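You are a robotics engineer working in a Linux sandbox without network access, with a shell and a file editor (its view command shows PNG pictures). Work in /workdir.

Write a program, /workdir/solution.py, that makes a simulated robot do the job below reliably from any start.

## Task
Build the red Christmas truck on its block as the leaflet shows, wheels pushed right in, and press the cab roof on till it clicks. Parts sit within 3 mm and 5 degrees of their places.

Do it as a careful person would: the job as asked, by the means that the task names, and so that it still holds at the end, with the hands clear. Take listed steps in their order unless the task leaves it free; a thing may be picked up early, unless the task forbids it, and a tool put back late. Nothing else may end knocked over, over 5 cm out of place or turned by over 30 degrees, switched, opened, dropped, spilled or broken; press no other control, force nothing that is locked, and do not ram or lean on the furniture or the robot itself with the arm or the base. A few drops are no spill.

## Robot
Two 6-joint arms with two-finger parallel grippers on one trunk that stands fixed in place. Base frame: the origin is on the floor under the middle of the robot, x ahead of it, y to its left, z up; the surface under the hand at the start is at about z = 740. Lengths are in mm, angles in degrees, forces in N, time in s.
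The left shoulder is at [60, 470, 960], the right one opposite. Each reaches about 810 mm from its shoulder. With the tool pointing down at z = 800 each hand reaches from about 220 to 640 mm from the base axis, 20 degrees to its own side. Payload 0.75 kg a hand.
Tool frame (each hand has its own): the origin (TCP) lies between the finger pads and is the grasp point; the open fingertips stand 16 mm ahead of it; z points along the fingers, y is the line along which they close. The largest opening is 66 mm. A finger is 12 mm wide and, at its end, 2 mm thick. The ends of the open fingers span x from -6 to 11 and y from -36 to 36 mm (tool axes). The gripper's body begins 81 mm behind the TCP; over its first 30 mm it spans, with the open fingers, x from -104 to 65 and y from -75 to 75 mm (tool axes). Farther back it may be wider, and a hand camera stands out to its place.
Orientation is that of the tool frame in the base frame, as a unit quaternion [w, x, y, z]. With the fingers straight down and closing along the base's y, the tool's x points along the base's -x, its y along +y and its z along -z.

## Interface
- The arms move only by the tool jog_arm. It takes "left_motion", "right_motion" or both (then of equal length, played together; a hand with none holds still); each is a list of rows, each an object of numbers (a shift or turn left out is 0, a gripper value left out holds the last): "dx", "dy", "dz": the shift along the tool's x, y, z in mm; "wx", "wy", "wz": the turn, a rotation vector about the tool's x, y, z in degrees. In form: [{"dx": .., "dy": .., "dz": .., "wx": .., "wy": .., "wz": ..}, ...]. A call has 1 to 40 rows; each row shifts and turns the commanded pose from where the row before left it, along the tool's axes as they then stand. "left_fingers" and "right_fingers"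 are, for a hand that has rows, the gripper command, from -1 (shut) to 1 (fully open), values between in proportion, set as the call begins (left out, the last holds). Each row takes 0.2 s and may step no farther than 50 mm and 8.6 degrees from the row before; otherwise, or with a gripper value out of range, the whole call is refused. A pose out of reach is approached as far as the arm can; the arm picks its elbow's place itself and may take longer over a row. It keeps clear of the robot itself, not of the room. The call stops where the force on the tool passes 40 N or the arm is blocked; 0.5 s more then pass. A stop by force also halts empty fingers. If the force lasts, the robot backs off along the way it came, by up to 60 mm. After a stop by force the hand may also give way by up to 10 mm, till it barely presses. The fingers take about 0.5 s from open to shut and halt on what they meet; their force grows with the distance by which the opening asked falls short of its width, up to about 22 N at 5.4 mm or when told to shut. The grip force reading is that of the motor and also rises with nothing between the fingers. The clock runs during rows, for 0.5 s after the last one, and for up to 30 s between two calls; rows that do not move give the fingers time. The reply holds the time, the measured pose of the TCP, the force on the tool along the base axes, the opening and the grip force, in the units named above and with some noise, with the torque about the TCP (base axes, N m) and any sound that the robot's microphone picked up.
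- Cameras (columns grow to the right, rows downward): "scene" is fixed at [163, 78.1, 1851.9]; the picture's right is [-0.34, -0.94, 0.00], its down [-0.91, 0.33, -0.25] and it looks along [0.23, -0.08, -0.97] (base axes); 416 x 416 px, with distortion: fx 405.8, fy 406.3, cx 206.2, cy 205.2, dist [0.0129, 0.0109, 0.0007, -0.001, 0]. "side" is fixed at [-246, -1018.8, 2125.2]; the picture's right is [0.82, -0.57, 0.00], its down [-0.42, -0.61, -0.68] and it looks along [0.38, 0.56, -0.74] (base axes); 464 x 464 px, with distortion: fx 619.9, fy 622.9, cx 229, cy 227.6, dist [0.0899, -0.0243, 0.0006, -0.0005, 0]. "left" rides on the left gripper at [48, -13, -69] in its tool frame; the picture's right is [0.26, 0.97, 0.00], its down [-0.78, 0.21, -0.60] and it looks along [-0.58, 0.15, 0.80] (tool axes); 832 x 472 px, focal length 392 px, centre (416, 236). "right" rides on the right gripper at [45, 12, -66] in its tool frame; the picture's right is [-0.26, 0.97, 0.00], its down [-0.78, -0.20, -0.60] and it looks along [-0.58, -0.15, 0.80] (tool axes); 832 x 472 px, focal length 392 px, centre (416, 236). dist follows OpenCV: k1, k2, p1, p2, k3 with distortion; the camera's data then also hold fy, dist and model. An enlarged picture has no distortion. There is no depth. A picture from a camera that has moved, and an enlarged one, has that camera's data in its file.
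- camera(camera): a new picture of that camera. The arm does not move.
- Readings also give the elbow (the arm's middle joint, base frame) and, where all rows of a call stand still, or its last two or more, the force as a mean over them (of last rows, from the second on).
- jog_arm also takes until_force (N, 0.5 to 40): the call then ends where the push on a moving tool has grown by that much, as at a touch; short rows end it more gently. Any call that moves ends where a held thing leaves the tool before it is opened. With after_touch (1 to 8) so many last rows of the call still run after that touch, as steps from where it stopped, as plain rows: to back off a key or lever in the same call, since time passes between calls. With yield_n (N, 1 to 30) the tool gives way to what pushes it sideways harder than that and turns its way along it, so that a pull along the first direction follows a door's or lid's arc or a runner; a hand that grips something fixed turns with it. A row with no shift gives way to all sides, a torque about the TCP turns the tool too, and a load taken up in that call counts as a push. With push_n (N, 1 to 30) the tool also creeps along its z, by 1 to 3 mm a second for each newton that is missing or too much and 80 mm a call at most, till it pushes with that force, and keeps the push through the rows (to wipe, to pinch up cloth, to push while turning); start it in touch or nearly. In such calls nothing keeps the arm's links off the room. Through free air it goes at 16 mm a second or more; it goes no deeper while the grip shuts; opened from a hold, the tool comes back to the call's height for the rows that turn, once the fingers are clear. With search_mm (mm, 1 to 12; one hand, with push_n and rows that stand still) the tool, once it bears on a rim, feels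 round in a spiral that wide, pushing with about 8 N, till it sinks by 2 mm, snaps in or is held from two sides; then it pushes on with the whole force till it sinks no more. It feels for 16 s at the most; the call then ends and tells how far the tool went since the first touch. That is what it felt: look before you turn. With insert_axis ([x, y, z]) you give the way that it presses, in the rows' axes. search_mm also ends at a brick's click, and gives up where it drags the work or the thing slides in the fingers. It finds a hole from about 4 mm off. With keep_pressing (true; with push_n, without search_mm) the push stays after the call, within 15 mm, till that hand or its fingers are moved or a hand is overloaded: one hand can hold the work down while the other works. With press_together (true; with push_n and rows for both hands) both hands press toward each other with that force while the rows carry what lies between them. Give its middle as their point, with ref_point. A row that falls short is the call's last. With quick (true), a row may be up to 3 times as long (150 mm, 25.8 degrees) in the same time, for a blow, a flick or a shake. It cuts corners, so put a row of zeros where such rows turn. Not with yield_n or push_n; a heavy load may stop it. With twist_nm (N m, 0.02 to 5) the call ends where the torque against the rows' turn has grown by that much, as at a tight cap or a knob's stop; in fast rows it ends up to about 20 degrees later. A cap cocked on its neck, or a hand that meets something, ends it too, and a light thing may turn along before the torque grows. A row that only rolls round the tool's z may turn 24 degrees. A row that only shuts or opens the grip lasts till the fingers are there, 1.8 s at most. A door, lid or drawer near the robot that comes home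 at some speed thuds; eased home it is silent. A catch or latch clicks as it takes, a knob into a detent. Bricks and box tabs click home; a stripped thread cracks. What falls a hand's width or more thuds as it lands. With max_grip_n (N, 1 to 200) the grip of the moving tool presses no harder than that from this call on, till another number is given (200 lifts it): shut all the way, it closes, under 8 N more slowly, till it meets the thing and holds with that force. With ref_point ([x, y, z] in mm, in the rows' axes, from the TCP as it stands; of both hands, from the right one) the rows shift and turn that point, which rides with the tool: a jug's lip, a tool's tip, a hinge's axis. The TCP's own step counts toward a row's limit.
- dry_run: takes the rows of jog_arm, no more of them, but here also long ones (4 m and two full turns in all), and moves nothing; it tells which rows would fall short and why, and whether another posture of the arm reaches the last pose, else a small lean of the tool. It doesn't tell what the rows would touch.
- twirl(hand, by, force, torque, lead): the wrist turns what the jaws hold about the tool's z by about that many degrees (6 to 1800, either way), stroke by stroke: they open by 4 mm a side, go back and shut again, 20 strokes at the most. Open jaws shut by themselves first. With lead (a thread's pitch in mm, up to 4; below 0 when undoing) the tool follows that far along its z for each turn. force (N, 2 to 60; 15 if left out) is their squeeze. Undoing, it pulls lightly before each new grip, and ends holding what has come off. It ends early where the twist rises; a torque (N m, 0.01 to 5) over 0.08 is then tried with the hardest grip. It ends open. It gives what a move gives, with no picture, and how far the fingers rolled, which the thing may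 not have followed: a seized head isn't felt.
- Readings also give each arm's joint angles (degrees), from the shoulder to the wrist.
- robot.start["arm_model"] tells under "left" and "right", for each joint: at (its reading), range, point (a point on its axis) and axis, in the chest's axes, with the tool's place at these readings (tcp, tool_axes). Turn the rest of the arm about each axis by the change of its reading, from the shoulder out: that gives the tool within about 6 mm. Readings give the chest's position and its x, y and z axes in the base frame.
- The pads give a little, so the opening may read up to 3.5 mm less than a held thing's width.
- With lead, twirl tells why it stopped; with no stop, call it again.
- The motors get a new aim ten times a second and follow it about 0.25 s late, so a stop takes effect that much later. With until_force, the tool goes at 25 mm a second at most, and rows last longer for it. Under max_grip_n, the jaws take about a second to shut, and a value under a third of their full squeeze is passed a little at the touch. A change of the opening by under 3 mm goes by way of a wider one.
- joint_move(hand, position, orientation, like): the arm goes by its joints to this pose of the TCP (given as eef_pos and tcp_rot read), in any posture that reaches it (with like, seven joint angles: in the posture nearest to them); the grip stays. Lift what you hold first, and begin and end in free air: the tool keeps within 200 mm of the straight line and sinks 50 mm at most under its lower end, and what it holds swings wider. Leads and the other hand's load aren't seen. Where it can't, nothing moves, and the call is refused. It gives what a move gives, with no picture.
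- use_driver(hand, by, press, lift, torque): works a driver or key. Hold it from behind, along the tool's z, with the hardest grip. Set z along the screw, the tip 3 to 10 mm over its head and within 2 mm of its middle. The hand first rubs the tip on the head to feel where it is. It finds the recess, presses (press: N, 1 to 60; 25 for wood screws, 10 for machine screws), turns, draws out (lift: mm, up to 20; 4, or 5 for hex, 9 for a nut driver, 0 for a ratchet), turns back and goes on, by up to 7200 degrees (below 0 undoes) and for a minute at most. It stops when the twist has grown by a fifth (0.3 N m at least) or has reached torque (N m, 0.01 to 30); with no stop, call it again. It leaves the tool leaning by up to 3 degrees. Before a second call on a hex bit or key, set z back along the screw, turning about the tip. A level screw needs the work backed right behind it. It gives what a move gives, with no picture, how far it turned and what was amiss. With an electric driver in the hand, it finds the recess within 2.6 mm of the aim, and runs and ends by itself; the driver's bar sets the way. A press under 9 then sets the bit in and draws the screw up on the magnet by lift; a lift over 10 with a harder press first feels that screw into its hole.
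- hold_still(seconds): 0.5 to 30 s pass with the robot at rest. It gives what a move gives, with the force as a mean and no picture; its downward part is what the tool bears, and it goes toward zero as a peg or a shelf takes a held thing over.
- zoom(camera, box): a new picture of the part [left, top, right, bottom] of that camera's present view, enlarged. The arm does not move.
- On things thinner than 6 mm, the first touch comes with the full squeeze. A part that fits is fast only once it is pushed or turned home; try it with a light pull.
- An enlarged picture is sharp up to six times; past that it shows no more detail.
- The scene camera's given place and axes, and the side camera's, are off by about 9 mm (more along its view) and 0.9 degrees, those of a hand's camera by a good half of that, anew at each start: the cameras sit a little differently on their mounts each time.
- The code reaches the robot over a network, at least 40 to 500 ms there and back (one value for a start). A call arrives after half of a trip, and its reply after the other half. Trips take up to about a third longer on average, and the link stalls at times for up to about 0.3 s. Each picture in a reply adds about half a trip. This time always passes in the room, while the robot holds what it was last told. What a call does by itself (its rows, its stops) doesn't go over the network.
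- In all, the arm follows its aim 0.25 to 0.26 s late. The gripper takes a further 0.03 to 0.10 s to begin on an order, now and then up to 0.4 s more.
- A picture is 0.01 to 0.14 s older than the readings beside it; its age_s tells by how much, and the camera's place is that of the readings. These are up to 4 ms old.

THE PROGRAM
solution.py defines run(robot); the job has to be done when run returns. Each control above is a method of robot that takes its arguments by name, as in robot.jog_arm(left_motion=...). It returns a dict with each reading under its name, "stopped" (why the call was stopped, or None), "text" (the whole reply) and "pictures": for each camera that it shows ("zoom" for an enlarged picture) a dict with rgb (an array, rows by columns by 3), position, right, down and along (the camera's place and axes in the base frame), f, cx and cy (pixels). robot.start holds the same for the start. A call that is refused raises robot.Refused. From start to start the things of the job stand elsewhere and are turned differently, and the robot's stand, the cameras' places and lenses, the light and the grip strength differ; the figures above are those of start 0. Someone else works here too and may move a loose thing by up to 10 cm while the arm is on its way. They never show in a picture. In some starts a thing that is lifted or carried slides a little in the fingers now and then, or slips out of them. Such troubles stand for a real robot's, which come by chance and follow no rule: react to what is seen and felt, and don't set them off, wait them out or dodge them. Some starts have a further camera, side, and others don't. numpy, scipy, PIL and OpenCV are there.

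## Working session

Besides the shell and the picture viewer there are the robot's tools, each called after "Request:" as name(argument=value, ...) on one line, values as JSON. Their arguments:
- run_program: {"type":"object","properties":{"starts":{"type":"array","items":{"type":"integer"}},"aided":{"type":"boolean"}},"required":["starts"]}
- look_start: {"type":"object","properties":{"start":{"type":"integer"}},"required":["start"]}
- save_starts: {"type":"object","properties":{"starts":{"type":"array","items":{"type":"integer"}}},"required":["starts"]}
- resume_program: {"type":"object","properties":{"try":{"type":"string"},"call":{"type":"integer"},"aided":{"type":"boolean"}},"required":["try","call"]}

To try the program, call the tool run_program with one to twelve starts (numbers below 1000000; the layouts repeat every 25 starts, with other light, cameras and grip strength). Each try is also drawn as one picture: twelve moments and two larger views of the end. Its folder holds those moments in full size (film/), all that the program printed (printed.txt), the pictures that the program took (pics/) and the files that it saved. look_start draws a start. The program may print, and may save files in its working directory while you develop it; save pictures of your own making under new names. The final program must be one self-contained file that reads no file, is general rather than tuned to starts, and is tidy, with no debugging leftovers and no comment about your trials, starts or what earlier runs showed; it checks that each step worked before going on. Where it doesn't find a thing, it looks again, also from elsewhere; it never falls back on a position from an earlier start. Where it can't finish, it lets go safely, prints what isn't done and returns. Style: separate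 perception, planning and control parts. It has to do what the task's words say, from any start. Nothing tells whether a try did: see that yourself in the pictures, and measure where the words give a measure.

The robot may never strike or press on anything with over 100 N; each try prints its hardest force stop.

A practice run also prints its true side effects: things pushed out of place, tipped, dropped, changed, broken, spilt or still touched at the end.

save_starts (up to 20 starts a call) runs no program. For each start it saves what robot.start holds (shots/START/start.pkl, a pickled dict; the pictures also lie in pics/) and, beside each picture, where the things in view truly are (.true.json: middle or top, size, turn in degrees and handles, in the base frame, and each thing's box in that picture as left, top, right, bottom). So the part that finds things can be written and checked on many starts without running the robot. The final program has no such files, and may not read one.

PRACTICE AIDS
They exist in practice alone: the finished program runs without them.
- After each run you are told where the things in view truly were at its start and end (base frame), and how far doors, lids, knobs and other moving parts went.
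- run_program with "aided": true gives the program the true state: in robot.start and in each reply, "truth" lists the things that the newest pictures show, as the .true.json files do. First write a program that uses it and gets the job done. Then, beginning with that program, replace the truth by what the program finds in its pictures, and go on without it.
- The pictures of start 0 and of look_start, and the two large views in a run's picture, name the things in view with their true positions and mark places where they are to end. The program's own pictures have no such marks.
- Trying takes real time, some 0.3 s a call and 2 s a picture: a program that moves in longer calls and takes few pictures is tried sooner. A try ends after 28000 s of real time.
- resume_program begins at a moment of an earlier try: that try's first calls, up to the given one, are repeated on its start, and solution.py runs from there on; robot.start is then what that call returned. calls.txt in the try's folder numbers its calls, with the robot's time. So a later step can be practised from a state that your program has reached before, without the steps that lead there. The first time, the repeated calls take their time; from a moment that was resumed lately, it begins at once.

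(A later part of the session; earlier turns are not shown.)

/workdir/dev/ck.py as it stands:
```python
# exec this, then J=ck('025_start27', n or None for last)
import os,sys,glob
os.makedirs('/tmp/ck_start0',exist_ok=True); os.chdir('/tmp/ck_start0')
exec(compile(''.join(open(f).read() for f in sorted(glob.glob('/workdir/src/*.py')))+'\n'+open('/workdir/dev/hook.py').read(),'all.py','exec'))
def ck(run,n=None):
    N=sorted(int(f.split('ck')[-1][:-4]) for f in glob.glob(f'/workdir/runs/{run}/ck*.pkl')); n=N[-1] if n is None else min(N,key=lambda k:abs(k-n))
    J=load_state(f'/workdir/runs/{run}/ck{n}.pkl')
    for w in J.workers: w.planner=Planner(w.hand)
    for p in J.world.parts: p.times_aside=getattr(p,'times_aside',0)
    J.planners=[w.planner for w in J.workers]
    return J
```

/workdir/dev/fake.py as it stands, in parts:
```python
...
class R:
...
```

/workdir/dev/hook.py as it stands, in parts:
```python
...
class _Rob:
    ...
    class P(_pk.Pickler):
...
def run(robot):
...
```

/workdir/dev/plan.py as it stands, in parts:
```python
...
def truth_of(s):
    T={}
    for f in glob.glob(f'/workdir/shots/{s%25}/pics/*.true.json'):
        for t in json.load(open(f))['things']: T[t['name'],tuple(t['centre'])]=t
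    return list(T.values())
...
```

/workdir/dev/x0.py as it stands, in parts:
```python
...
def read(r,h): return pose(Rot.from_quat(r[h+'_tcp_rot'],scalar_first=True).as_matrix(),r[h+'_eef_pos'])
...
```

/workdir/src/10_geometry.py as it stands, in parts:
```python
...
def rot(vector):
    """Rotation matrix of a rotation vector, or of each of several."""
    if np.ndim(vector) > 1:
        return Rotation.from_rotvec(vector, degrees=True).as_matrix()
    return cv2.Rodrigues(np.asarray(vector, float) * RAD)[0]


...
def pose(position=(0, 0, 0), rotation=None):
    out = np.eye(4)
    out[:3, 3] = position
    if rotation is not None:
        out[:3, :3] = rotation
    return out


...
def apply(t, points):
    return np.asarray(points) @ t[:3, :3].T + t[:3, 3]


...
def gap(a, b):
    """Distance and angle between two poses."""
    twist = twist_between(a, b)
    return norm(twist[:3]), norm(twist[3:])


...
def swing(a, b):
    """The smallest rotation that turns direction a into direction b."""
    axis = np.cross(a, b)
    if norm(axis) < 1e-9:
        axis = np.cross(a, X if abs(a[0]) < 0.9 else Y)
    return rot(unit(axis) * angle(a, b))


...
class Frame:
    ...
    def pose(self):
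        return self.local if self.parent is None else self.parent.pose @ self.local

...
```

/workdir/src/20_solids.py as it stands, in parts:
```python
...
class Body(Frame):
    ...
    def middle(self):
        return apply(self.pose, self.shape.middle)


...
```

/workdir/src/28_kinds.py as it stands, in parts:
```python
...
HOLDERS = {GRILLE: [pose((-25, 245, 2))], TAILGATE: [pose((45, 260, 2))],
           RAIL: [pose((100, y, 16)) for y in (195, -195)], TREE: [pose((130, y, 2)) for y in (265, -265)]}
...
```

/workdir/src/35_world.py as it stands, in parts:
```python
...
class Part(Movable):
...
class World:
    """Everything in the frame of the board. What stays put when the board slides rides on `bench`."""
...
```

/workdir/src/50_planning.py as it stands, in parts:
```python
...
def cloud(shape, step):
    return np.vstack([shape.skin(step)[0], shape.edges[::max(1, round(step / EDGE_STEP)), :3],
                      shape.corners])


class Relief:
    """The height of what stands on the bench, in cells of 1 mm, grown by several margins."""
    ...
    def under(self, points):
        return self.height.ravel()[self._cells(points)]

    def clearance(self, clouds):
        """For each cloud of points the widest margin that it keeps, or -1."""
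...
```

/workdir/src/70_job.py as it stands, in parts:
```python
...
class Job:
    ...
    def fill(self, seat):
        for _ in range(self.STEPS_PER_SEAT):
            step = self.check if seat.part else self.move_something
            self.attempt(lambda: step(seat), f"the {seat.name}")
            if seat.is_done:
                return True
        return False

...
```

View /tmp/a.png

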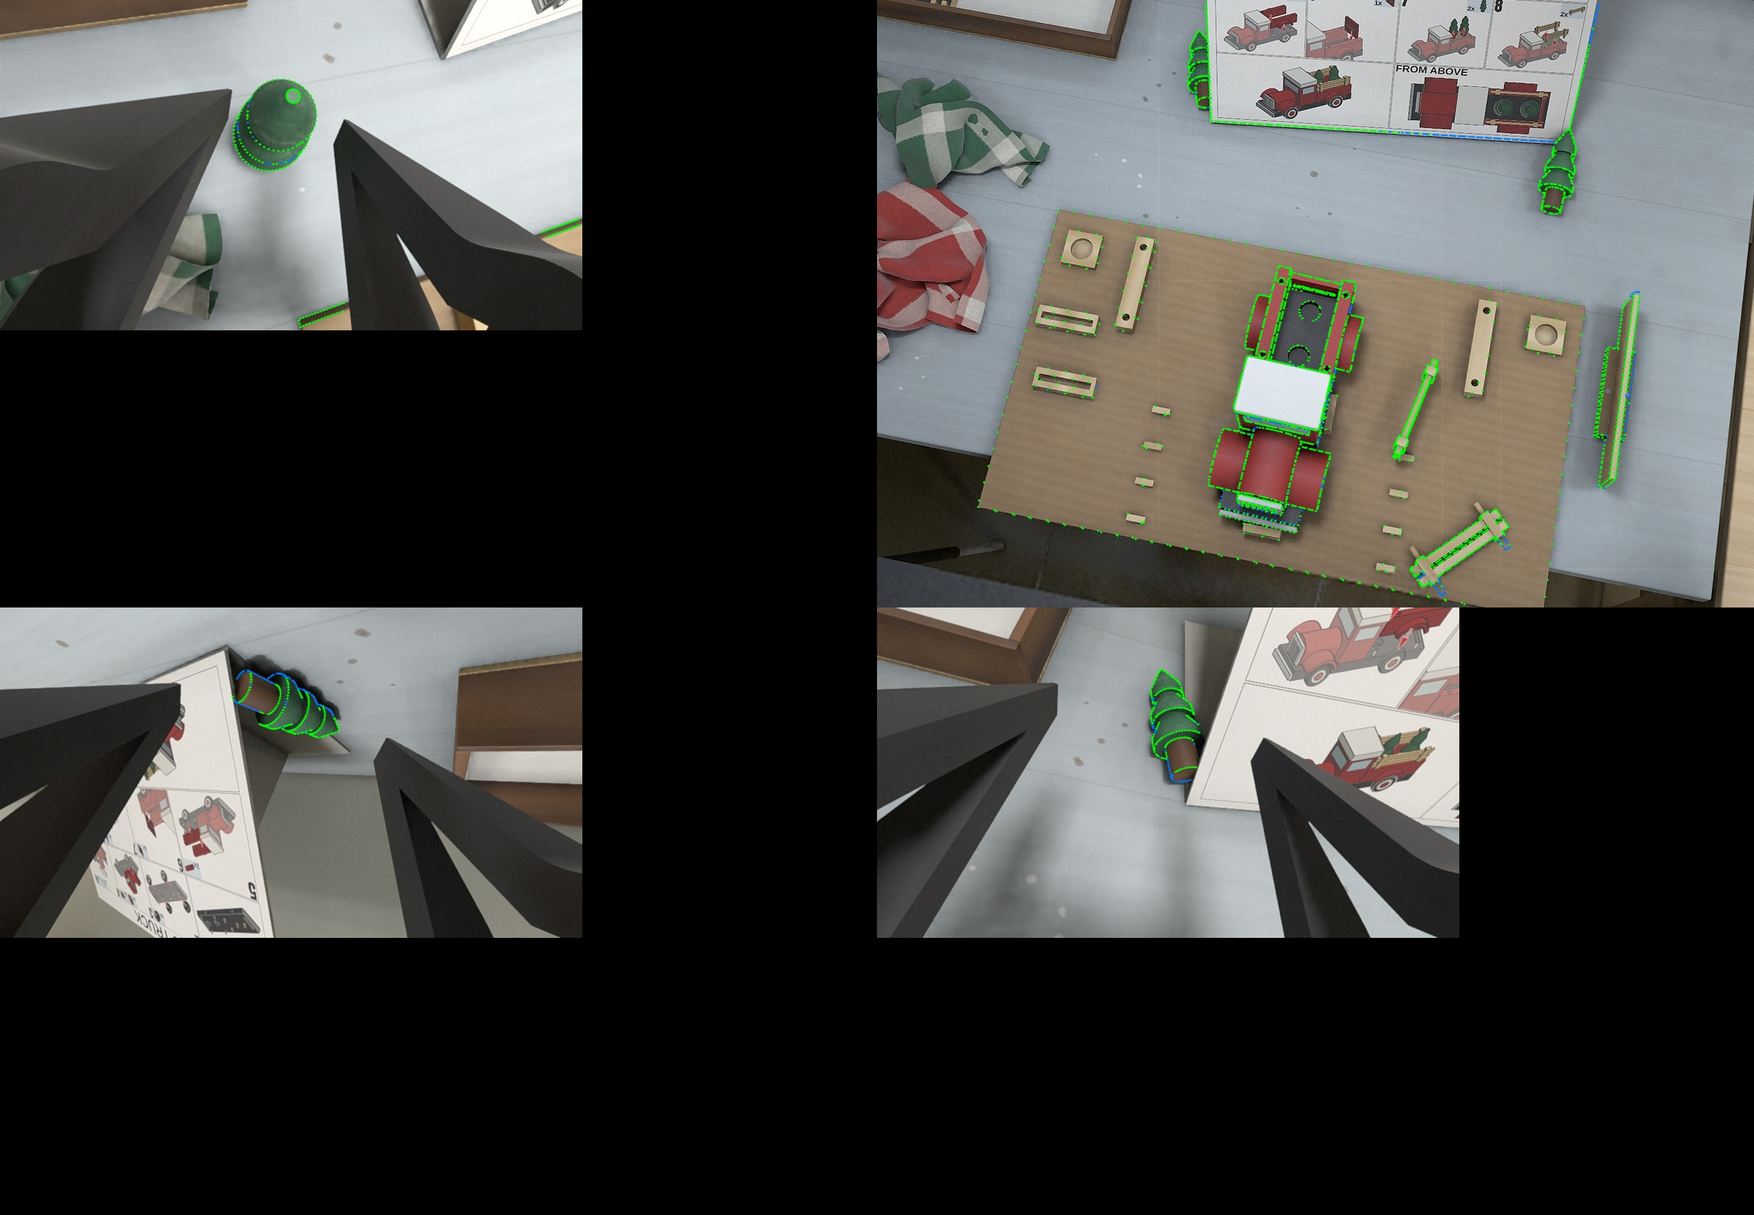

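```bash
cd /workdir && cat dev/plan4.py; cat dev/truthsurvey.py; sed -n '/^class Part/,$p' src/35_world.py; grep -n "def truth_of" -A16 dev/hook.py; free -m
```

```text
# plans for parts dropped in their stable poses: python dev/plan4.py N kinds...
exec(open('/workdir/dev/ck.py').read())
import pickle
def stable(k):
    pts=k.shape.corners; com=np.mean([s.corners.mean(0)*ConvexHull(s.corners).volume for s in k.shape.bulk],0)/np.mean([ConvexHull(s.corners).volume for s in k.shape.bulk]); out=[]
    for e in ConvexHull(pts).equations:
        up=-e[:3]
        if any((k.twins[:,:3,:3]@up@u).max()>np.cos((9 if k.is_round else 4)*RAD) for u in out): continue
        R=swing(up,Z); P=(pts-com)@R.T; low=P[P[:,2]<P[:,2].min()+.3][:,:2]
        try: m=-ConvexHull(low).equations[:,2].max()
        except Exception: continue
        if m>(.2 if k.is_round else .12*-P[:,2].min()): out.append(up)
    return out
rng=np.random.default_rng(1); N=int(sys.argv[1])
for k in KINDS:
    if sys.argv[2:] and not any(a in k.name for a in sys.argv[2:]): continue
    for up in stable(k):
        res=[]
        for n in range(N):
            s=int(rng.choice([1,5,12,23])); W=World(pickle.load(open(f'/workdir/shots/{s}/start.pkl','rb'))); fill(W,truth_of(s)); PL=[Planner(h) for h in W.hands]
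            seat=[q for q in W.seats if q.kind is k][-1]
            for q in W.seats:
                p=min((p for p in W.loose if p.kind is q.kind),key=lambda p:norm(p.middle-q.pose[:3,3]*(1,4,1)))
                if q is seat: break
                p.pose=q.pose; W.seat_part(q,p)
            R=Relief([b for b in W.things if b is not p]); pts=cloud(k.shape,5)
            while True:
                T=pose((rng.uniform(-190,230),rng.uniform(-330,330),0),rot(rng.uniform(0,360)*Z)@swing(up,Z))@pose(-k.shape.middle); P=apply(T,pts); u=R.under(P)
                if u.max()<.5 and np.ptp(u)<.5: break
            T[2,3]+=u.max()-P[:,2].min(); p.pose=T; t0=_t.time(); r=_nc(PL,W,seat); dt=_t.time()-t0
            res.append(f"NONE{p.middle[:2].round()}" if r is None else f"{r[1].cost:.0f}"+('' if r[2] else 'r' if r[0] is p else 'c')); res[-1]+=f'({dt:.0f}s)'*(dt>8)
        print(k.name,up.round(2).tolist(),' '.join(res),flush=True)
class Surveyor:
    def __init__(s,robot,world): s.robot,s.world=robot,world; s.n=0
    def find_board(s): s.K=fill(s.world,truth_of(int(os.getcwd().split('start')[-1]))); s.survey(); return True
    def survey(s):
        W=s.world; W.needs_survey=False; s.n+=1
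        for p in W.loose: p.loosen(1.5,.5,1,2)
        if s.n>1: say('SURVEY')
class Part(Movable):
    def __init__(self, kind, where):
        super().__init__(kind.name, kind.shape, where)
        self.kind = kind
        self.seat = None
        self.failed_grips = []
        self.is_doubtful, self.times_aside = False, 0

    def relabel(self, twin):
        """Turns its axes in a way that leaves the part the same."""
        back = np.kron(np.eye(2), twin[:3, :3].T)
        self.local, self.spread = self.local @ twin, back @ self.spread @ back.T

    def settle_in_grip(self, grip):
        """The pads square it up and bring it midway between them."""
        self.local = pose(PAD, swing(self.local[:3, :3] @ grip[:3, 1], Y)) @ pose(-PAD) @ self.local
        self.local = pose(-apply(self.local @ grip, PAD) * Y) @ self.local
        self.spread = np.zeros((6, 6))

    def loosen_in_grip(self, shift, lean):
        pads = inv(self.local) @ pose(PAD)
        self.spread = self.spread + spread_about(pads[:3, 3], pads[:3, :3],
                                                 (shift, 0.5 * shift, shift, 0.7 * lean, lean, 0.4 * lean))


class World:
    """Everything in the frame of the board. What stays put when the board slides rides on `bench`."""

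    def __init__(self, start):
        self.bench = Frame()
        self.table = Body("table", table_shape(), parent=self.bench)
        self.platform = Body("platform", platform_shape(), parent=self.bench)
        self.divider = Body("divider", divider_shape(), pose((-15, -348, -9)), self.bench)
        self.leaflet = Body("leaflet", leaflet_shape(), pose((375, 0, -9)), self.bench)
        self.scene_camera = Frame(parent=self.bench)
        self.hands = [Hand(side, start, self.bench) for side in ("left", "right")]
        self.board = Body("board", board_shape())
        self.chassis = Movable("chassis", chassis_shape(), pose(DECK * Z))
        self.seats = truck_seats(self.chassis)
        self.parts = []
        self.needs_survey = True

    def place_robot(self, base):
        self.platform.local = base
        for hand in self.hands:
            hand.model.base = base
            hand.place()

    def seat_part(self, seat, part):
        part.attach(seat.parent)
        seat.part, part.seat, seat.presses, seat.has_clicked = part, seat, 0, False
        for other in self.seats:
            if other.on is seat:
                other.parent, other.local = part, other.on_host

    def unseat(self, part):
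        if part.seat:
            part.seat.part, part.seat.is_done, part.seat = None, False, None
        part.attach(None)

    def forget(self, part):
        self.unseat(part)
        self.parts.remove(part)
        self.needs_survey = True

    def shift_bench(self, motion):
        """The board has slid, so that seen from it all else has moved like this."""
        self.bench.local = motion @ self.bench.local
        for part in self.loose:
            if np.any(np.abs(part.middle[:2]) > self.board.shape.high[:2]):
                part.local = motion @ part.local
            part.loosen(1, 0.5, 1, 1)

    @property
    def loose(self):
        return [part for part in self.parts if part.parent is None]

    def lacks(self, kind):
        return sum(part.kind is kind for part in self.parts) < sum(seat.kind is kind for seat in self.seats)

    def jostle_truck(self, share=1.0):
        """After a touch the chassis may have shifted between its fences, and the parts on it."""
        self.chassis.loosen(1.2 * share, 0, 0, 1.3 * share)
        for part in self.parts:
            if part.seat:
                part.loosen(0.3 * share, 0, 0, 0.2 * share)

    @property
    def things(self):
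        return [self.table, self.platform, self.board, self.divider, self.leaflet, self.chassis,
                *self.parts]

    @property
    def arms(self):
        return [body for hand in self.hands for body in hand.bodies]

    @property
    def scenery(self):
        return self.things + self.arms
               total        used        free      shared  buff/cache   available
Mem:            3984         384        2797          13        1062        3600
Swap:              0           0           0
```

```bash
cd /workdir && cat dev/fake.py; grep -n "def fill" -A22 dev/lib.py dev/hook.py | cut -d- -f3- | head -40; python - <<'EOF'
import json,glob
for s in range(25):
    T=json.load(open(glob.glob(f'/workdir/shots/{s}/pics/*scene*.true.json')[0]))
    T=T if isinstance(T,list) else T.get('things',T)
    if s==0: print(str(T)[:300])
    break
EOF
```

```text
# smoke test: ideal robot, no vision
import sys,os,pickle
S=int(sys.argv[1]); os.makedirs(f'/tmp/fake_start{S}',exist_ok=True); os.chdir(f'/tmp/fake_start{S}')
exec(compile(open('/workdir/solution.py').read(),'/workdir/solution.py','exec'))
class R:
    class Refused(Exception): pass
    def __init__(s):
        s.start=pickle.load(open(f'/workdir/shots/{S}/start.pkl','rb')); s.r=dict(s.start); s.r.update(text='',stopped=None,time=0); s.H={k:Hand(k,s.start,Frame()) for k in('left','right')}; s.cmd={}
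    def put(s,k):
        c=s.H[k].chain; q=c.inverse(s.cmd[k])[0]; T=c.forward(q-sag_and_friction(c,q)[0])
        s.r[k+'_eef_pos']=T[:3,3]; s.r[k+'_tcp_rot']=np.roll(Rotation.from_matrix(T[:3,:3]).as_quat(),1); s.r['time']+=.9; return dict(s.r)
    def joint_move(s,hand,position,orientation,like):
        s.cmd[hand]=pose(position,Rotation.from_quat(np.roll(orientation,-1)).as_matrix()); return s.put(hand)
    def jog_arm(s,**a):
      for k in('left','right'):
       if k+'_motion' in a:
        assert len(a[k+'_motion'])<=40
        for r in a[k+'_motion']: s.cmd[k]=twisted(s.cmd[k],np.array([r.get(n,0) for n in Arm.ROW])); s.r['time']+=.2
        if k+'_fingers' in a: s.r[k+'_grip_width']=max((a[k+'_fingers']+1)*33,(7 if any(f.name=='hold_board' for f in _tb.extract_stack()) else G['w']) if 'max_grip_n' in a else 0)
        o=s.put(k)
      return o
G={'w':40}
_sf=sag_and_friction
def sag_and_friction(c,q): a,b=_sf(c,q); return 0*a,0*b
def look(s,h,sub=None,**k):
    for b in (sub,s.world.chassis):
        if b: b.spread=np.eye(6)*.01
    if getattr(sub,'seat',None): sub.pose=sub.seat.pose
    return True
Arm._give=lambda *a:np.zeros(6)
Arm.push=lambda *a:0
Eyes.look=look
_p=Worker.pick
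def pick(s,p,c): G['w']=c.width; _p(s,p,c); G['w']=40
Worker.pick=pick
run(R()); print(os.popen('grep -c . log.txt; grep -E "==|MISHAP|PRESS|END" log.txt | cut -c1-130 | uniq -f1 | head -24').read())
[{'name': 'truck wheel', 'centre': [290.0, 74.0, 771.0], 'size': [46.0, 36.0, 45.0], 'yaw': 180.0, 'tilt': 0, 'foot_top_z': [749.0, 794.0], 'box': [180, 249, 196, 266]}, {'name': 'truck wheel', 'centre': [370.0, 74.0, 771.0], 'size': [46.0, 36.0, 45.0], 'yaw': 180.0, 'tilt': 0, 'foot_top_z': [749.0,
```

```bash
cd /workdir && grep -ln "def fill" dev/*.py; grep -h "def truth_of" -A32 dev/*.py | head -48; cat > /tmp/t.py <<'EOF'
exec(open('/workdir/dev/ck.py').read())
import pickle
D={}
for s in range(25):
    W=World(pickle.load(open(f'/workdir/shots/{s}/start.pkl','rb'))); K=fill(W,truth_of(s))
    for i,p in enumerate(W.parts): D.setdefault((i,p.name),[]).append(p.middle[:2])
for k,v in D.items():
    v=np.array(v); print(k,len(v),np.median(v,0).round(),v.min(0).round(),v.max(0).round())
EOF
python /tmp/t.py
```

```text
dev/plan.py
def truth_of(s):
    T={}
    for f in glob.glob(f'/workdir/shots/{s%25}/pics/*.true.json'):
        for t in json.load(open(f))['things']: T[t['name'],tuple(t['centre'])]=t
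    return list(T.values())
def fill(W,truth):
    c=[t for t in truth if t['name']=='radiator grille'][0]['centre']; K=np.array([c[0]+25,c[1]-245,749])
    W.place_robot(pose(-K))
    for t in truth:
        if t['name'] in NAMES and t['tilt']==0:
            k=NAMES[t['name']]; T=pose(np.array(t['centre'])-K,rot((0,0,t['yaw'])))@pose(-k.shape.middle)
            T[2,3]+=t['foot_top_z'][0]-749-apply(T,k.shape.corners)[:,2].min(); W.parts.append(Part(k,T))
    return K
def describe(c,seat=None):
    T=c.goal@c.place_grip; q,sp=c.hand.model.inverse(T)
    return f"{c.hand.side[0]} w{c.width:.0f} tilt{angle(T[:3,2],-Z):.0f} gaze{angle(T[:3,:3]@c.hand.camera.local[:3,2],-Z):.0f} skew{min(angle(np.abs(c.place_grip[:3,1]),a) for a in (X,Y)):.0f} spare{sp:.0f} at{apply(c.place_grip,PAD).round()}"+(f" short{gap(c.goal,seat.pose)[0]:.0f}/{gap(c.goal,seat.pose)[1]:.0f}" if seat else '')
if __name__=='__main__':
  for s in map(int,sys.argv[1:]):
    S=pickle.load(open(f'/workdir/shots/{s}/start.pkl','rb')); W=World(S); K=fill(W,truth_of(s)); PL=[Planner(h) for h in W.hands]; print('==',s,K)
    for seat in W.seats:
        t0=time.time(); c=[p for p in W.parts if p.kind is seat.kind and p.seat is None]
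        if not c: p=Part(seat.kind,seat.pose); p.seat=seat; W.parts.append(p); continue
        p=min(c,key=lambda p:norm(p.middle-seat.pose[:3,3]*(1,4,1)))
        cost,cs=plan_carries(PL,Relief([b for b in W.things if b is not p]),p,seat)
        if cost>10: print(f'{seat.name:18} {cost:5.1f} {time.time()-t0:.1f}s',' | '.join(describe(c,seat if c is cs[-1] else None) for c in cs or []))
        p.pose=seat.pose; p.seat=seat
(0, 'wheel') 25 [-135.  124.] [-190.   86.] [-105.  193.]
(1, 'wheel') 24 [-54. 114.] [-89.  76.] [ 51. 135.]
(2, 'bed side') 23 [101. 130.] [ 49. -60.] [179. 163.]
(3, 'stake rail') 20 [100. 195.] [-5. 36.] [197. 313.]
(4, 'wheel') 6 [-135. -132.] [-165. -167.] [-105. -112.]
(5, 'wheel') 25 [-135. -124.] [-187. -179.] [-25. -92.]
(6, 'bed side') 7 [  75. -123.] [  34. -130.] [178. -74.]
(7, 'stake rail') 6 [ 109. -202.] [  38. -313.] [211.  -7.]
(8, 'hood') 5 [-127.  260.] [-149.  222.] [-109.  275.]
(9, 'cab') 5 [ -32. -248.] [ -45. -286.] [  -2. -240.]
(10, 'grille') 5 [-25. 245.] [-25. 245.] [-25. 245.]
(11, 'tailgate') 5 [ 45. 260.] [ 45. 260.] [ 45. 260.]
(12, 'roof') 5 [-157. -258.] [-165. -288.] [-151. -203.]
(4, 'tree') 19 [151. 271.] [-66.  80.] [217. 302.]
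(6, 'wheel') 18 [ -38. -124.] [ -77. -195.] [ 14. -89.]
(7, 'bed side') 18 [  87. -128.] [ -61. -337.] [ 262. -100.]
(8, 'stake rail') 12 [ 124. -255.] [-103. -325.] [ 201. -120.]
(9, 'tree') 11 [ 130. -265.] [ -38. -300.] [201. -92.]
(10, 'hood') 11 [-126.  271.] [-141.  222.] [-104.  286.]
(11, 'cab') 11 [ -11. -265.] [ -45. -284.] [  26. -197.]
(12, 'grille') 11 [-25. 245.] [-25. 245.] [-25. 245.]
(13, 'tailgate') 11 [ 45. 260.] [ 45. 260.] [ 45. 260.]
(14, 'roof') 11 [-135. -240.] [-167. -285.] [-134. -201.]
(3, 'tree') 5 [193. 290.] [100. -16.] [219. 302.]
(7, 'tree') 1 [ 197. -337.] [ 197. -337.] [ 197. -337.]
(9, 'hood') 9 [-115.  236.] [-134.  220.] [-98. 286.]
(10, 'cab') 9 [ -36. -264.] [ -54. -283.] [  27. -202.]
(11, 'grille') 9 [-25. 245.] [-25. 245.] [-25. 245.]
(12, 'tailgate') 9 [ 45. 260.] [ 45. 260.] [ 45. 260.]
(13, 'roof') 8 [-153. -248.] [-165. -273.] [-135. -209.]
(8, 'tree') 8 [  72. -292.] [-127. -345.] [ 199. -216.]
(2, 'stake rail') 2 [152. 186.] [143. 122.] [161. 251.]
(1, 'bed side') 1 [-11. -70.] [-11. -70.] [-11. -70.]
```

```bash
cd /workdir && cat dev/build.py | head -20; python - <<'EOF'
s=open('/workdir/dev/fake.py').read()
a=s.index('class R:'); b=s.index('run(R())')
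head='''# random layouts with the ideal robot: python dev/fake2.py SEED
import sys,os,pickle,glob
SEED=int(sys.argv[1]); S=SEED%25; os.makedirs(f'/tmp/fake{SEED}_start{S}',exist_ok=True); os.chdir(f'/tmp/fake{SEED}_start{S}')
exec(compile(''.join(open(f).read() for f in sorted(glob.glob('/workdir/src/*.py')))+'\\n'+open('/workdir/dev/hook.py').read()+'\\n'+open('/workdir/dev/truthsurvey.py').read(),'all.py','exec'))
_fill=fill
def fill(W,truth):
    rng=np.random.default_rng(SEED); pool={}
    for s in range(25):
        V=World(pickle.load(open(f'/workdir/shots/{S}/start.pkl','rb'))) if s==0 else V
        V.parts=[]; _fill(V,truth_of(s))
        for p in V.parts: pool.setdefault((p.kind,p.middle[1]>0),[]).append(p.pose)
    K=_fill(W,truth); W.parts=[p for p in W.parts if p.kind in (GRILLE,TAILGATE)]
    for k,left in [(CAB,0),(HOOD,1),(ROOF,0)]+[(k,l) for k in (WHEEL,WHEEL,BED_SIDE,RAIL,TREE) for l in (0,1)]:
        Rl=Relief(W.things); Rp=Relief([W.chassis,W.divider,*W.parts]); pts=cloud(k.shape,4)
        for n in range(3000):
            P0=pool[k,bool(left)]; T=P0[rng.integers(len(P0))]
            if any(gap(T,h)[0]<3 for h in HOLDERS.get(k,[])):
                if Rp.clearance((apply(T,pts)*(1,1,0)+6*Z)[None])[0]>=3: break
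                continue
            m=apply(T,k.shape.middle); up=Z if k not in (RAIL,TREE,WHEEL,BED_SIDE) or rng.random()>(.2 if k in (RAIL,TREE) else .04) else k.rests[1][0]
            T=pose(m*(1,1,0)+rng.normal(size=3)*(10,10,0),rot(rng.uniform(0,360)*Z)@swing(up,Z))@pose(-k.shape.middle); P=apply(T,pts); low=P[:,2]<P[:,2].min()+6; u=Rl.under(P[low])
            T[2,3]+=u.max()-P[:,2].min(); P=apply(T,pts)
            if u.max()<.5 and np.ptp(u)<.5 and (P[:,2]>Rl.under(P)-.3).all() and Rp.clearance((P*(1,1,0)+9*Z)[None])[0]>=8: break
        W.parts.append(Part(k,T))
    return K
'''
tail='''t0=_t.time(); import io,contextlib; o=io.StringIO()
with contextlib.redirect_stdout(o): run(R())
L=open('log.txt').read(); hard=[(m[0],m[1]) for m in re.findall(r'== (.*?) [0-9.]+s .*? cost (\\d+)',L) if int(m[1])>44]
print(SEED,f'{_t.time()-t0:.0f}s',L.count(' == '),hard,list(dict.fromkeys(o.getvalue().splitlines())),flush=True)
if 'is built' in o.getvalue() and 'At the' not in o.getvalue(): os.system('rm ck*.pkl')
'''
open('/workdir/dev/fake2.py','w').write(head+s[a:b]+tail)
EOF
timeout 500 python dev/fake2.py 7 2>&1 | tail -5
```

```text
import sys,glob
s=''.join(open(f).read() for f in sorted(glob.glob('/workdir/src/*.py')))
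for a in sys.argv[1:]: s+='\n'+(f'RESUME="/workdir/runs/{a}"\n' if a.endswith('.pkl') else open(f'/workdir/dev/{a}.py').read())
compile(s,'solution.py','exec'); open('/workdir/solution.py','w').write(s)
7 30s 17 [] ['The truck is built.']
```

```bash
cd /workdir; nohup setsid bash -c 'for s in $(seq 25 99); do OMP_NUM_THREADS=1 nice -n 15 timeout 600 python dev/fake2.py $s 2>&1 | tail -3; done > /tmp/fake2.txt' >/dev/null 2>&1 &
sleep 1; echo ok
```

```text
ok
```

Request:
run_program(starts=[107,116,100,102,103])

```text
start 107: the program ran to its end; ended at 2451 s after 950 calls; force stops 0; side effects: none; picture: runs/033_start107/film.png
truly, at the start (base frame, mm): truck wheel middle [382.0, 219.0, 771.0], turned 66.0 degrees; truck wheel middle [500.0, 179.0, 771.0], turned 44.0 degrees; bed side middle [626.0, 171.0, 766.0], turned 5.0 degrees; stake rail middle [625.0, 245.0, 775.0], turned 0.0 degrees; little fir tree middle [715.0, 348.0, 790.0], turned 44.0 degrees; truck wheel middle [356.0, -129.0, 771.0], turned -157.0 degrees; truck wheel middle [470.0, -74.0, 771.0], turned 0.0 degrees; bed side middle [624.0, -65.0, 766.0], turned 101.0 degrees; stake rail middle [688.0, -251.0, 762.0], turned 66.0 degrees; little fir tree middle [576.0, -246.0, 799.0], turned -43.0 degrees; truck hood middle [389.0, 332.0, 768.0], turned 49.0 degrees; truck cab middle [503.0, -195.0, 789.0], turned -2.0 degrees; radiator grille middle [500.0, 295.0, 773.0], turned 0.0 degrees; tailgate middle [570.0, 310.0, 773.0], turned 0.0 degrees; cab roof middle [385.0, -225.0, 756.0], turned -90.0 degrees; truck chassis middle [522.0, 50.0, 781.0], turned 0.0 degrees
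truly, at the end (base frame, mm): truck wheel middle [440.0, 90.0, 775.0], turned 179.0 degrees; truck wheel middle [592.0, 9.0, 775.0], turned -2.0 degrees; bed side middle [592.0, 5.0, 802.0], turned -2.0 degrees; stake rail middle [593.0, 82.0, 827.0], turned -2.0 degrees; little fir tree middle [567.0, 48.0, 826.0], turned -72.0 degrees; truck wheel middle [594.0, 86.0, 775.0], turned -179.0 degrees; truck wheel middle [438.0, 13.0, 775.0], turned -2.0 degrees; bed side middle [594.0, 90.0, 802.0], turned 179.0 degrees; stake rail middle [592.0, 13.0, 827.0], turned -2.0 degrees; little fir tree middle [619.0, 47.0, 826.0], turned 44.0 degrees; truck hood middle [439.0, 51.0, 804.0], turned 179.0 degrees; truck cab middle [504.0, 50.0, 825.0], turned 179.0 degrees; radiator grille middle [399.0, 53.0, 797.0], turned -2.0 degrees; tailgate middle [643.0, 46.0, 797.0], turned -1.0 degrees; cab roof middle [504.0, 50.0, 864.0], turned 178.0 degrees; cross panel middle [497.0, -765.0, 804.0], turned -90.0 degrees
At the left bed side: the left arm was stopped: stopped in row 9 (left hand): the held thing left the tool; the commanded pose is now the measured one.
At the right bed side: the left arm was stopped: stopped in row 32 (left hand): the held thing left the tool; the commanded pose is now the measured one.
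At the right bed side: the left arm was stopped: stopped in row 9 (left hand): the held thing left the tool; the commanded pose is now the measured one.
The truck is built.

start 116: the program ran to its end; ended at 1552 s after 649 calls; force stops 0; side effects: none; picture: runs/033_start116/film.png
truly, at the start (base frame, mm): truck wheel middle [290.0, 124.0, 771.0], turned -180.0 degrees; truck wheel middle [352.0, 131.0, 771.0], turned 70.0 degrees; bed side middle [543.0, 135.0, 766.0], turned -165.0 degrees; stake rail middle [587.0, 313.0, 762.0], turned -3.0 degrees; little fir tree middle [415.0, 102.0, 799.0], turned 89.0 degrees; truck wheel middle [221.0, -84.0, 758.0], turned -84.0 degrees; truck wheel middle [386.0, -137.0, 771.0], turned -67.0 degrees; bed side middle [500.0, -130.0, 766.0], turned 0.0 degrees; stake rail middle [590.0, -7.0, 771.0], turned 99.0 degrees; little fir tree middle [624.0, -290.0, 790.0], turned -45.0 degrees; truck hood middle [327.0, 247.0, 768.0], turned -12.0 degrees; truck cab middle [389.0, -267.0, 789.0], turned -150.0 degrees; radiator grille middle [400.0, 245.0, 773.0], turned 0.0 degrees; tailgate middle [470.0, 260.0, 773.0], turned 0.0 degrees; cab roof middle [260.0, -271.0, 756.0], turned -86.0 degrees; truck chassis middle [422.0, 0.0, 781.0], turned 0.0 degrees
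truly, at the end (base frame, mm): truck wheel middle [496.0, -42.0, 775.0], turned -1.0 degrees; truck wheel middle [345.0, 42.0, 775.0], turned 178.0 degrees; bed side middle [499.0, 39.0, 802.0], turned 178.0 degrees; stake rail middle [499.0, 31.0, 827.0], turned -2.0 degrees; little fir tree middle [523.0, -5.0, 826.0], turned 165.0 degrees; truck wheel middle [498.0, 35.0, 775.0], turned -1.0 degrees; truck wheel middle [341.0, -36.0, 775.0], turned 175.0 degrees; bed side middle [495.0, -46.0, 802.0], turned -3.0 degrees; stake rail middle [496.0, -39.0, 827.0], turned 177.0 degrees; little fir tree middle [471.0, -3.0, 826.0], turned 3.0 degrees; truck hood middle [343.0, 3.0, 804.0], turned -2.0 degrees; truck cab middle [408.0, 0.0, 825.0], turned 177.0 degrees; radiator grille middle [303.0, 5.0, 797.0], turned -2.0 degrees; tailgate middle [547.0, -6.0, 797.0], turned -3.0 degrees; cab roof middle [408.0, 0.0, 864.0], turned 177.0 degrees; cross panel middle [397.0, -815.0, 804.0], turned -90.0 degrees
At the front right wheel: the wheel is no longer where it was.
The truck is built.

start 100: the program ran to its end; ended at 1688 s after 765 calls; force stops 0; side effects: none; picture: runs/033_start100/film.png
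truly, at the start (base frame, mm): truck wheel middle [290.0, 74.0, 771.0], turned 180.0 degrees; truck wheel middle [370.0, 74.0, 771.0], turned 180.0 degrees; bed side middle [481.0, 68.0, 766.0], turned -96.0 degrees; stake rail middle [622.0, 99.0, 762.0], turned 89.0 degrees; little fir tree middle [599.0, 335.0, 757.0], turned 8.0 degrees; truck wheel middle [320.0, -162.0, 771.0], turned 119.0 degrees; truck wheel middle [400.0, -183.0, 771.0], turned 72.0 degrees; bed side middle [500.0, -180.0, 766.0], turned 0.0 degrees; stake rail middle [587.0, -235.0, 771.0], turned 79.0 degrees; little fir tree middle [697.0, -340.0, 757.0], turned -92.0 degrees; truck hood middle [298.0, 225.0, 768.0], turned 115.0 degrees; truck cab middle [393.0, -313.0, 789.0], turned 57.0 degrees; radiator grille middle [400.0, 195.0, 773.0], turned 0.0 degrees; tailgate middle [470.0, 210.0, 773.0], turned 0.0 degrees; cab roof middle [260.0, -338.0, 756.0], turned -79.0 degrees; truck chassis middle [422.0, -50.0, 781.0], turned 0.0 degrees
truly, at the end (base frame, mm): truck wheel middle [496.0, -10.0, 775.0], turned -178.0 degrees; truck wheel middle [342.0, -14.0, 775.0], turned -178.0 degrees; bed side middle [496.0, -6.0, 802.0], turned -179.0 degrees; stake rail middle [498.0, -83.0, 827.0], turned -178.0 degrees; little fir tree middle [523.0, -48.0, 826.0], turned -158.0 degrees; truck wheel middle [344.0, -91.0, 775.0], turned 3.0 degrees; truck wheel middle [498.0, -87.0, 775.0], turned 1.0 degrees; bed side middle [498.0, -91.0, 802.0], turned 1.0 degrees; stake rail middle [496.0, -14.0, 827.0], turned 1.0 degrees; little fir tree middle [471.0, -49.0, 826.0], turned 26.0 degrees; truck hood middle [343.0, -52.0, 804.0], turned 2.0 degrees; truck cab middle [408.0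, -51.0, 825.0], turned -179.0 degrees; radiator grille middle [303.0, -53.0, 797.0], turned 2.0 degrees; tailgate middle [547.0, -47.0, 797.0], turned 1.0 degrees; cab roof middle [408.0, -51.0, 864.0], turned -179.0 degrees; red napkin middle [376.0, 425.0, 756.0], its own corners [[355.0, 524.0, 741.0], [283.0, 417.0, 745.0], [344.0, 330.0, 769.0], [477.0, 463.0, 741.0]], 35% lying open
At the right stake rail: the right arm was stopped: stopped in row 10 (right hand): the held thing left the tool; the commanded pose is now the measured one.
The truck is built.

start 102: the program ran to its end; ended at 1927 s after 772 calls; force stops 0; side effects: none; picture: runs/033_start102/film.png
truly, at the start (base frame, mm): truck wheel middle [340.0, 174.0, 771.0], turned -180.0 degrees; truck wheel middle [413.0, 161.0, 771.0], turned 91.0 degrees; bed side middle [539.0, 148.0, 766.0], turned -164.0 degrees; stake rail middle [593.0, 205.0, 771.0], turned 176.0 degrees; little fir tree middle [575.0, 289.0, 799.0], turned -110.0 degrees; truck wheel middle [340.0, -74.0, 771.0], turned 0.0 degrees; truck wheel middle [420.0, -74.0, 771.0], turned 0.0 degrees; bed side middle [517.0, -57.0, 766.0], turned -156.0 degrees; stake rail middle [591.0, -286.0, 753.0], turned 165.0 degrees; little fir tree middle [697.0, -98.0, 767.0], turned -76.0 degrees; truck hood middle [327.0, 318.0, 768.0], turned -15.0 degrees; truck cab middle [473.0, -198.0, 789.0], turned 83.0 degrees; radiator grille middle [450.0, 295.0, 773.0], turned 0.0 degrees; tailgate middle [520.0, 310.0, 773.0], turned 0.0 degrees; cab roof middle [324.0, -216.0, 756.0], turned 150.0 degrees; truck chassis middle [472.0, 50.0, 781.0], turned 0.0 degrees
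truly, at the end (base frame, mm): truck wheel middle [545.0, 90.0, 775.0], turned -179.0 degrees; truck wheel middle [391.0, 85.0, 775.0], turned -179.0 degrees; bed side middle [544.0, 94.0, 802.0], turned -178.0 degrees; stake rail middle [544.0, 86.0, 827.0], turned -178.0 degrees; little fir tree middle [572.0, 51.0, 826.0], turned -100.0 degrees; truck wheel middle [547.0, 13.0, 775.0], turned 1.0 degrees; truck wheel middle [393.0, 8.0, 775.0], turned 2.0 degrees; bed side middle [547.0, 8.0, 802.0], turned 2.0 degrees; stake rail middle [546.0, 16.0, 827.0], turned -178.0 degrees; little fir tree middle [520.0, 50.0, 826.0], turned 43.0 degrees; truck hood middle [392.0, 46.0, 804.0], turned -178.0 degrees; truck cab middle [457.0, 48.0, 825.0], turned 2.0 degrees; radiator grille middle [352.0, 45.0, 797.0], turned 2.0 degrees; tailgate middle [596.0, 52.0, 797.0], turned 2.0 degrees; cab roof middle [457.0, 48.0, 864.0], turned 1.0 degrees; cross panel middle [447.0, -765.0, 804.0], turned -90.0 degrees
The truck is built.

start 103: the program ran to its end; ended at 1818 s after 801 calls; force stops 0; side effects: none; picture: runs/033_start103/film.png
truly, at the start (base frame, mm): truck wheel middle [290.0, 174.0, 771.0], turned -180.0 degrees; truck wheel middle [438.0, 176.0, 771.0], turned -46.0 degrees; bed side middle [604.0, -10.0, 766.0], turned 86.0 degrees; stake rail middle [610.0, 230.0, 752.0], turned 98.0 degrees; little fir tree middle [618.0, 352.0, 790.0], turned 8.0 degrees; truck wheel middle [260.0, -102.0, 771.0], turned -121.0 degrees; truck wheel middle [385.0, -100.0, 771.0], turned 33.0 degrees; bed side middle [478.0, -38.0, 766.0], turned 174.0 degrees; stake rail middle [502.0, -234.0, 753.0], turned -91.0 degrees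; little fir tree middle [622.0, -287.0, 790.0], turned 52.0 degrees; truck hood middle [316.0, 273.0, 768.0], turned 171.0 degrees; truck cab middle [380.0, -190.0, 789.0], turned 0.0 degrees; radiator grille middle [400.0, 295.0, 773.0], turned 0.0 degrees; tailgate middle [470.0, 310.0, 773.0], turned 0.0 degrees; cab roof middle [267.0, -208.0, 756.0], turned 122.0 degrees; truck chassis middle [422.0, 50.0, 781.0], turned 0.0 degrees
truly, at the end (base frame, mm): truck wheel middle [342.0, 87.0, 775.0], turned -180.0 degrees; truck wheel middle [496.0, 88.0, 775.0], turned 180.0 degrees; bed side middle [496.0, 92.0, 802.0], turned -180.0 degrees; stake rail middle [496.0, 84.0, 827.0], turned -180.0 degrees; little fir tree middle [470.0, 49.0, 826.0], turned -22.0 degrees; truck wheel middle [496.0, 11.0, 775.0], turned 0.0 degrees; truck wheel middle [342.0, 11.0, 775.0], turned 0.0 degrees; bed side middle [496.0, 6.0, 802.0], turned 0.0 degrees; stake rail middle [496.0, 15.0, 827.0], turned 180.0 degrees; little fir tree middle [522.0, 50.0, 826.0], turned 51.0 degrees; truck hood middle [342.0, 49.0, 804.0], turned 1.0 degrees; truck cab middle [407.0, 49.0, 825.0], turned -180.0 degrees; radiator grille middle [302.0, 49.0, 797.0], turned 0.0 degrees; tailgate middle [546.0, 50.0, 797.0], turned 0.0 degrees; cab roof middle [407.0, 49.0, 864.0], turned 0.0 degrees; cross panel middle [397.0, -765.0, 804.0], turned -90.0 degrees
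At the cab: the right arm was stopped: stopped in row 9 (right hand): the held thing left the tool; the commanded pose is now the measured one.
At the left bed side: the fingers met something on the way to the bed side.
At the left bed side: the fingers met something on the way to the bed side.
The truck is built.
```

```bash
cd /workdir; cat /tmp/fake2.txt | grep -v "\[\] \['The truck is built.'\]" | cut -c1-260; wc -l /tmp/fake2.txt; sed -n 74,100p dev/hook.py; for r in 033_start107 033_start100 033_start103 032_start110; do grep -B3 "TEXT.*left the tool" runs/$r/log.txt | sed -E 's/ +/ /g' | cut -c1-110; done
```

```text
@wrap(Arm,'_rows')
def _(f,s,c): _G['cmd']=np.array(c); return f(s,c)
@wrap(Arm,'_jog')
def _(f,s,rows,*a,**k):
    q0=s.hand.joints
    try: f(s,rows,*a,**k)
    finally: REC.append(dict(k='jog',side=s.hand.side,t=_G['t'],q0=q0,cmd=_G.pop('cmd',None),want=s.wanted,q=s.hand.joints,F=s.reply[s.hand.side+'_contact_force'],T=s.hand.tool.pose,tag=[x.name for x in _tb.extract_stack() if x.name not in('_','<lambda>')][-6:]))
@wrap(Eyes,'look')
def _(f,s,h,sub=None,**k):
    ok=f(s,h,sub,**k); REC.append(dict(k='look',side=h.side,t=_G['t'],q=h.joints,T=h.tool.pose,n=_G['n'])); return ok
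def _names():
    d={n:v for n,v in globals().items() if isinstance(v,type) and v.__module__==__name__}
    for i,k in enumerate(KINDS): d[f'K{i}']=k; d[f'S{i}']=k.shape
    d['robot']=_G.get('robot'); return d
def save_state(job,path):
    ids={id(v):n for n,v in _names().items() if v is not None}
    class P(_pk.Pickler):
        def persistent_id(s,o): return ids.get(id(o))
    if hasattr(job,'eyes'): job.eyes.fit=job.eyes.last_view=None
    P(open(path,'wb')).dump(job)
def load_state(path):
    d=_names()
    class U(_pk.Unpickler):
        def persistent_load(s,n): return d[n]
    return U(open(path,'rb')).load()
@wrap(Job,'move_something')
def _(f,s,seat):
1124.7 L111 pick b0.80 t0.5 c0.71/0.4 True 0.78/0.6 [ 0. -0.1 0. -0. 0.1 0.1]
1132.4 grip 13.1 [ 0. -0.1 -0.6]
1134.9 L112 watch b0.80 t0.4 c0.65/0.4 True 0.77/0.6 [-0. -0.1 0.7 -0.2 0. -0. ]
1138.5 TEXT ['stopped in row 9 (left hand): the held thing left the tool; the commanded pose is now the measur
--
1398.5 L141 pick b0.66 t0.4 c0.57/0.5 True 0.73/0.5 [ 0.3 -0.6 -0.5 -1.1 0. 0. ]
1404.5 grip 61.6 [ 0.6 -0.1 0. ]
1407.3 L142 watch b0.78 t0.5 c0.64/0.5 True 0.72/0.4 [-0. -0.6 -0.2 -0.8 -0.3 0. ]
1415.5 TEXT ['heard: thud', 'stopped in row 32 (left hand): the held thing left the tool; the commanded pose i
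--
1463.9 L148 pick b0.78 t1.1 c0.36/1.2 True 0.81/0.7 [-0.4 -0.4 -0.2 -0.2 0. -0. ]
1467.9 L149 pick b0.75 t1.2 c0.30/1.2 True 0.80/0.6 [-0.1 0.1 -0.4 0. 0.1 0. ]
1478.0 grip 61.2 [-1. 1.2 1.4]
1480.6 TEXT ['stopped in row 9 (left hand): the held thing left the tool; the commanded pose is now the measur
1432.6 L184 pick b0.79 t0.2 c0.00/0.5 True 0.68/0.6 [-0.8 -0.1 0.6 -0.5 0.3 -0. ]
1437.8 grip 8.6 [-0.5 0.4 -0. ]
1440.0 L185 watch b0.80 t0.3 c0.00/0.5 True 0.70/0.5 [ 1.6 -1.1 0.2 -0.5 -0.4 -0.8]
1442.8 TEXT ['heard: thud', 'stopped in row 10 (right hand): the held thing left the tool; the commanded pose 
 446.1 L47 pick b0.79 t0.2 c0.00/0.4 True 0.83/0.7 [-0.1 0.1 0.4 -0.2 -0.1 -0.1]
 451.3 grip 56.0 [-0.4 -0.7 0.5]
 453.7 L48 watch b0.81 t0.5 c0.00/0.4 True 0.81/0.6 [0. 0.6 0. 0.2 0.1 0. ]
 456.6 TEXT ['stopped in row 9 (right hand): the held thing left the tool; the commanded pose is now the measu
1319.6 L148 pick b0.76 t0.2 c0.64/0.5 True 0.80/0.7 [ 0.8 0.2 -1.1 -0.2 -0.8 -0.2]
1322.6 L149 pick b0.76 t0.5 c0.68/0.5 True 0.79/0.6 [ 0.1 -0.1 -0.1 0.1 -0.1 0.2]
1330.0 grip 8.8 [-0.1 0.6 -0.8]
1332.4 TEXT ['stopped in row 9 (left hand): the held thing left the tool; the commanded pose is now the measurcat: /tmp/fake2.txt: No such file or directory
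wc: /tmp/fake2.txt: No such file or directory
```

```bash
cd /workdir && ls /tmp | head; pgrep -af fake2 | head -3; mkdir -p out; (for s in $(seq 25 40); do OMP_NUM_THREADS=1 timeout 200 python dev/fake2.py $s 2>&1 | tail -3; done > out/fake2.txt) & OMP_NUM_THREADS=1 timeout 560 python dev/plan4.py 5; cat out/fake2.txt | cut -c1-250
```

```text
a.png
b.png
bash_jobs.1000
bash_tool_63f61bf1-f939-49a3-91ba-4ed3b3c53f20
cal.pkl
ck_start0
d.py
e.py
fake7_start7
fake_start0
wheel [-0.68, -0.64, -0.36] 0c 8c 0c 0c 0c
wheel [0.0, -1.0, -0.0] 1c 0c 19r 13 14
wheel [0.1, -0.0, -1.0] 5 1c 0c 16r 18r
wheel [-0.0, 1.0, 0.0] 27r 29r 34r 30r 0c
cab [-0.32, 0.0, -0.95] NONE[ -62. -215.] NONE[ -78. -203.] NONE[ -35. -244.] NONE[ -84. -189.] NONE[ 16. 115.]
cab [-0.0, -0.21, -0.98] NONE[ -9. 176.] NONE[ -11. -230.] NONE[ -55. -216.] NONE[ -34. -242.] NONE[ -49. -206.]
cab [1.0, -0.0, -0.0] NONE[-127. -192.] NONE[ -49. -207.] NONE[ 24. 158.] NONE[ -20. -234.] NONE[ -38. -210.]
cab [-0.0, -1.0, 0.0] 4 12 4 4 4
cab [0.0, 0.0, 1.0] 0 0 0 0 0
hood [-0.0, -0.0, 1.0] 1 1 2 5 2
hood [-1.0, -0.0, -0.0] 5 7 16 NONE[ 20. -74.] 13
roof [1.0, -0.0, 0.0] NONE[ 197. -146.] NONE[  37. -151.] NONE[ -55. -252.] NONE[ 11. 122.] NONE[-76. 100.]
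roof [0.0, 0.0, -1.0] NONE[ -80. -235.] NONE[ -65. -226.] NONE[  38. -128.] NONE[ -56. -242.] NONE[ -29. -218.]
roof [0.0, 0.0, 1.0] 2 4 5 8 2
grille [-1.0, 0.0, 0.0] NONE[ 225. -253.] 34r(8s) 34r(15s) 48r 29r
grille [1.0, -0.0, 0.0] 28r 28r NONE[203. -94.] 33r 32r
bed side [0.0, 0.53, -0.85] NONE[-110. -279.] NONE[ 205. -229.] NONE[208. -32.] NONE[  51. -117.] NONE[221.  73.]
bed side [0.0, 0.0, 1.0] 21 5 24r 15r 12r
bed side [-0.0, -0.0, -1.0] 63r 53r(12s) NONE[ 228. -295.] 68r 58r
bed side [-0.0, -1.0, -0.0] 58r(16s) 58r(14s) 52(15s) 39 55r
bed side [0.0, 1.0, 0.0] NONE[  48. -116.] NONE[  1. 131.] NONE[  -4. -160.] NONE[ -35. -220.] NONE[ 15. 139.]
tailgate [-1.0, 0.0, 0.0] 33r 27r 23r NONE[ 53. -95.] 26r
tailgate [1.0, -0.0, 0.0] 26r 29r 26r 21r 24r
tree [0.98, 0.16, -0.11] 15 NONE[202. 122.] 17 21 15
tree [0.0, -0.0, 1.0] 8 1 4 1 7
tree [0.0, -0.0, -1.0] 20r 19r 18r 18r 18r
stake rail [-0.0, -1.0, 0.0] 52r 23r 17r 27r 17r
stake rail [0.0, 0.0, -1.0] 31r 39r 37r 34r 31r
25 27s 16 [] ['The truck is built.']
26 7s 5 [] ['At the rear left wheel: no wheel can be brought to its place.', 'CRASH ne 3129, in run', '  File "all.py", line 3015, in run', '  File "all.py", line 3005, in build', '  File "all.py", line 3005, in <genexpr>', '  File "all.py", line 298
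27 29s 16 [] ['The truck is built.']
28 29s 17 [] ['The truck is built.']
29 35s 17 [] ['The truck is built.']
30 28s 17 [] ['The truck is built.']
31 25s 15 [] ['The truck is built.']
32 28s 16 [] ['The truck is built.']
33 10s 4 [] ['At the rear left wheel: no wheel can be brought to its place.', 'CRASH ne 3129, in run', '  File "all.py", line 3015, in run', '  File "all.py", line 3005, in build', '  File "all.py", line 3005, in <genexpr>', '  File "all.py", line 29
34 28s 20 [] ['At the right stake rail: no stake rail can be brought to its place.', 'CRASH ne 3129, in run', '  File "all.py", line 3015, in run', '  File "all.py", line 3005, in build', '  File "all.py", line 3005, in <genexpr>', '  File "all.py", 
```

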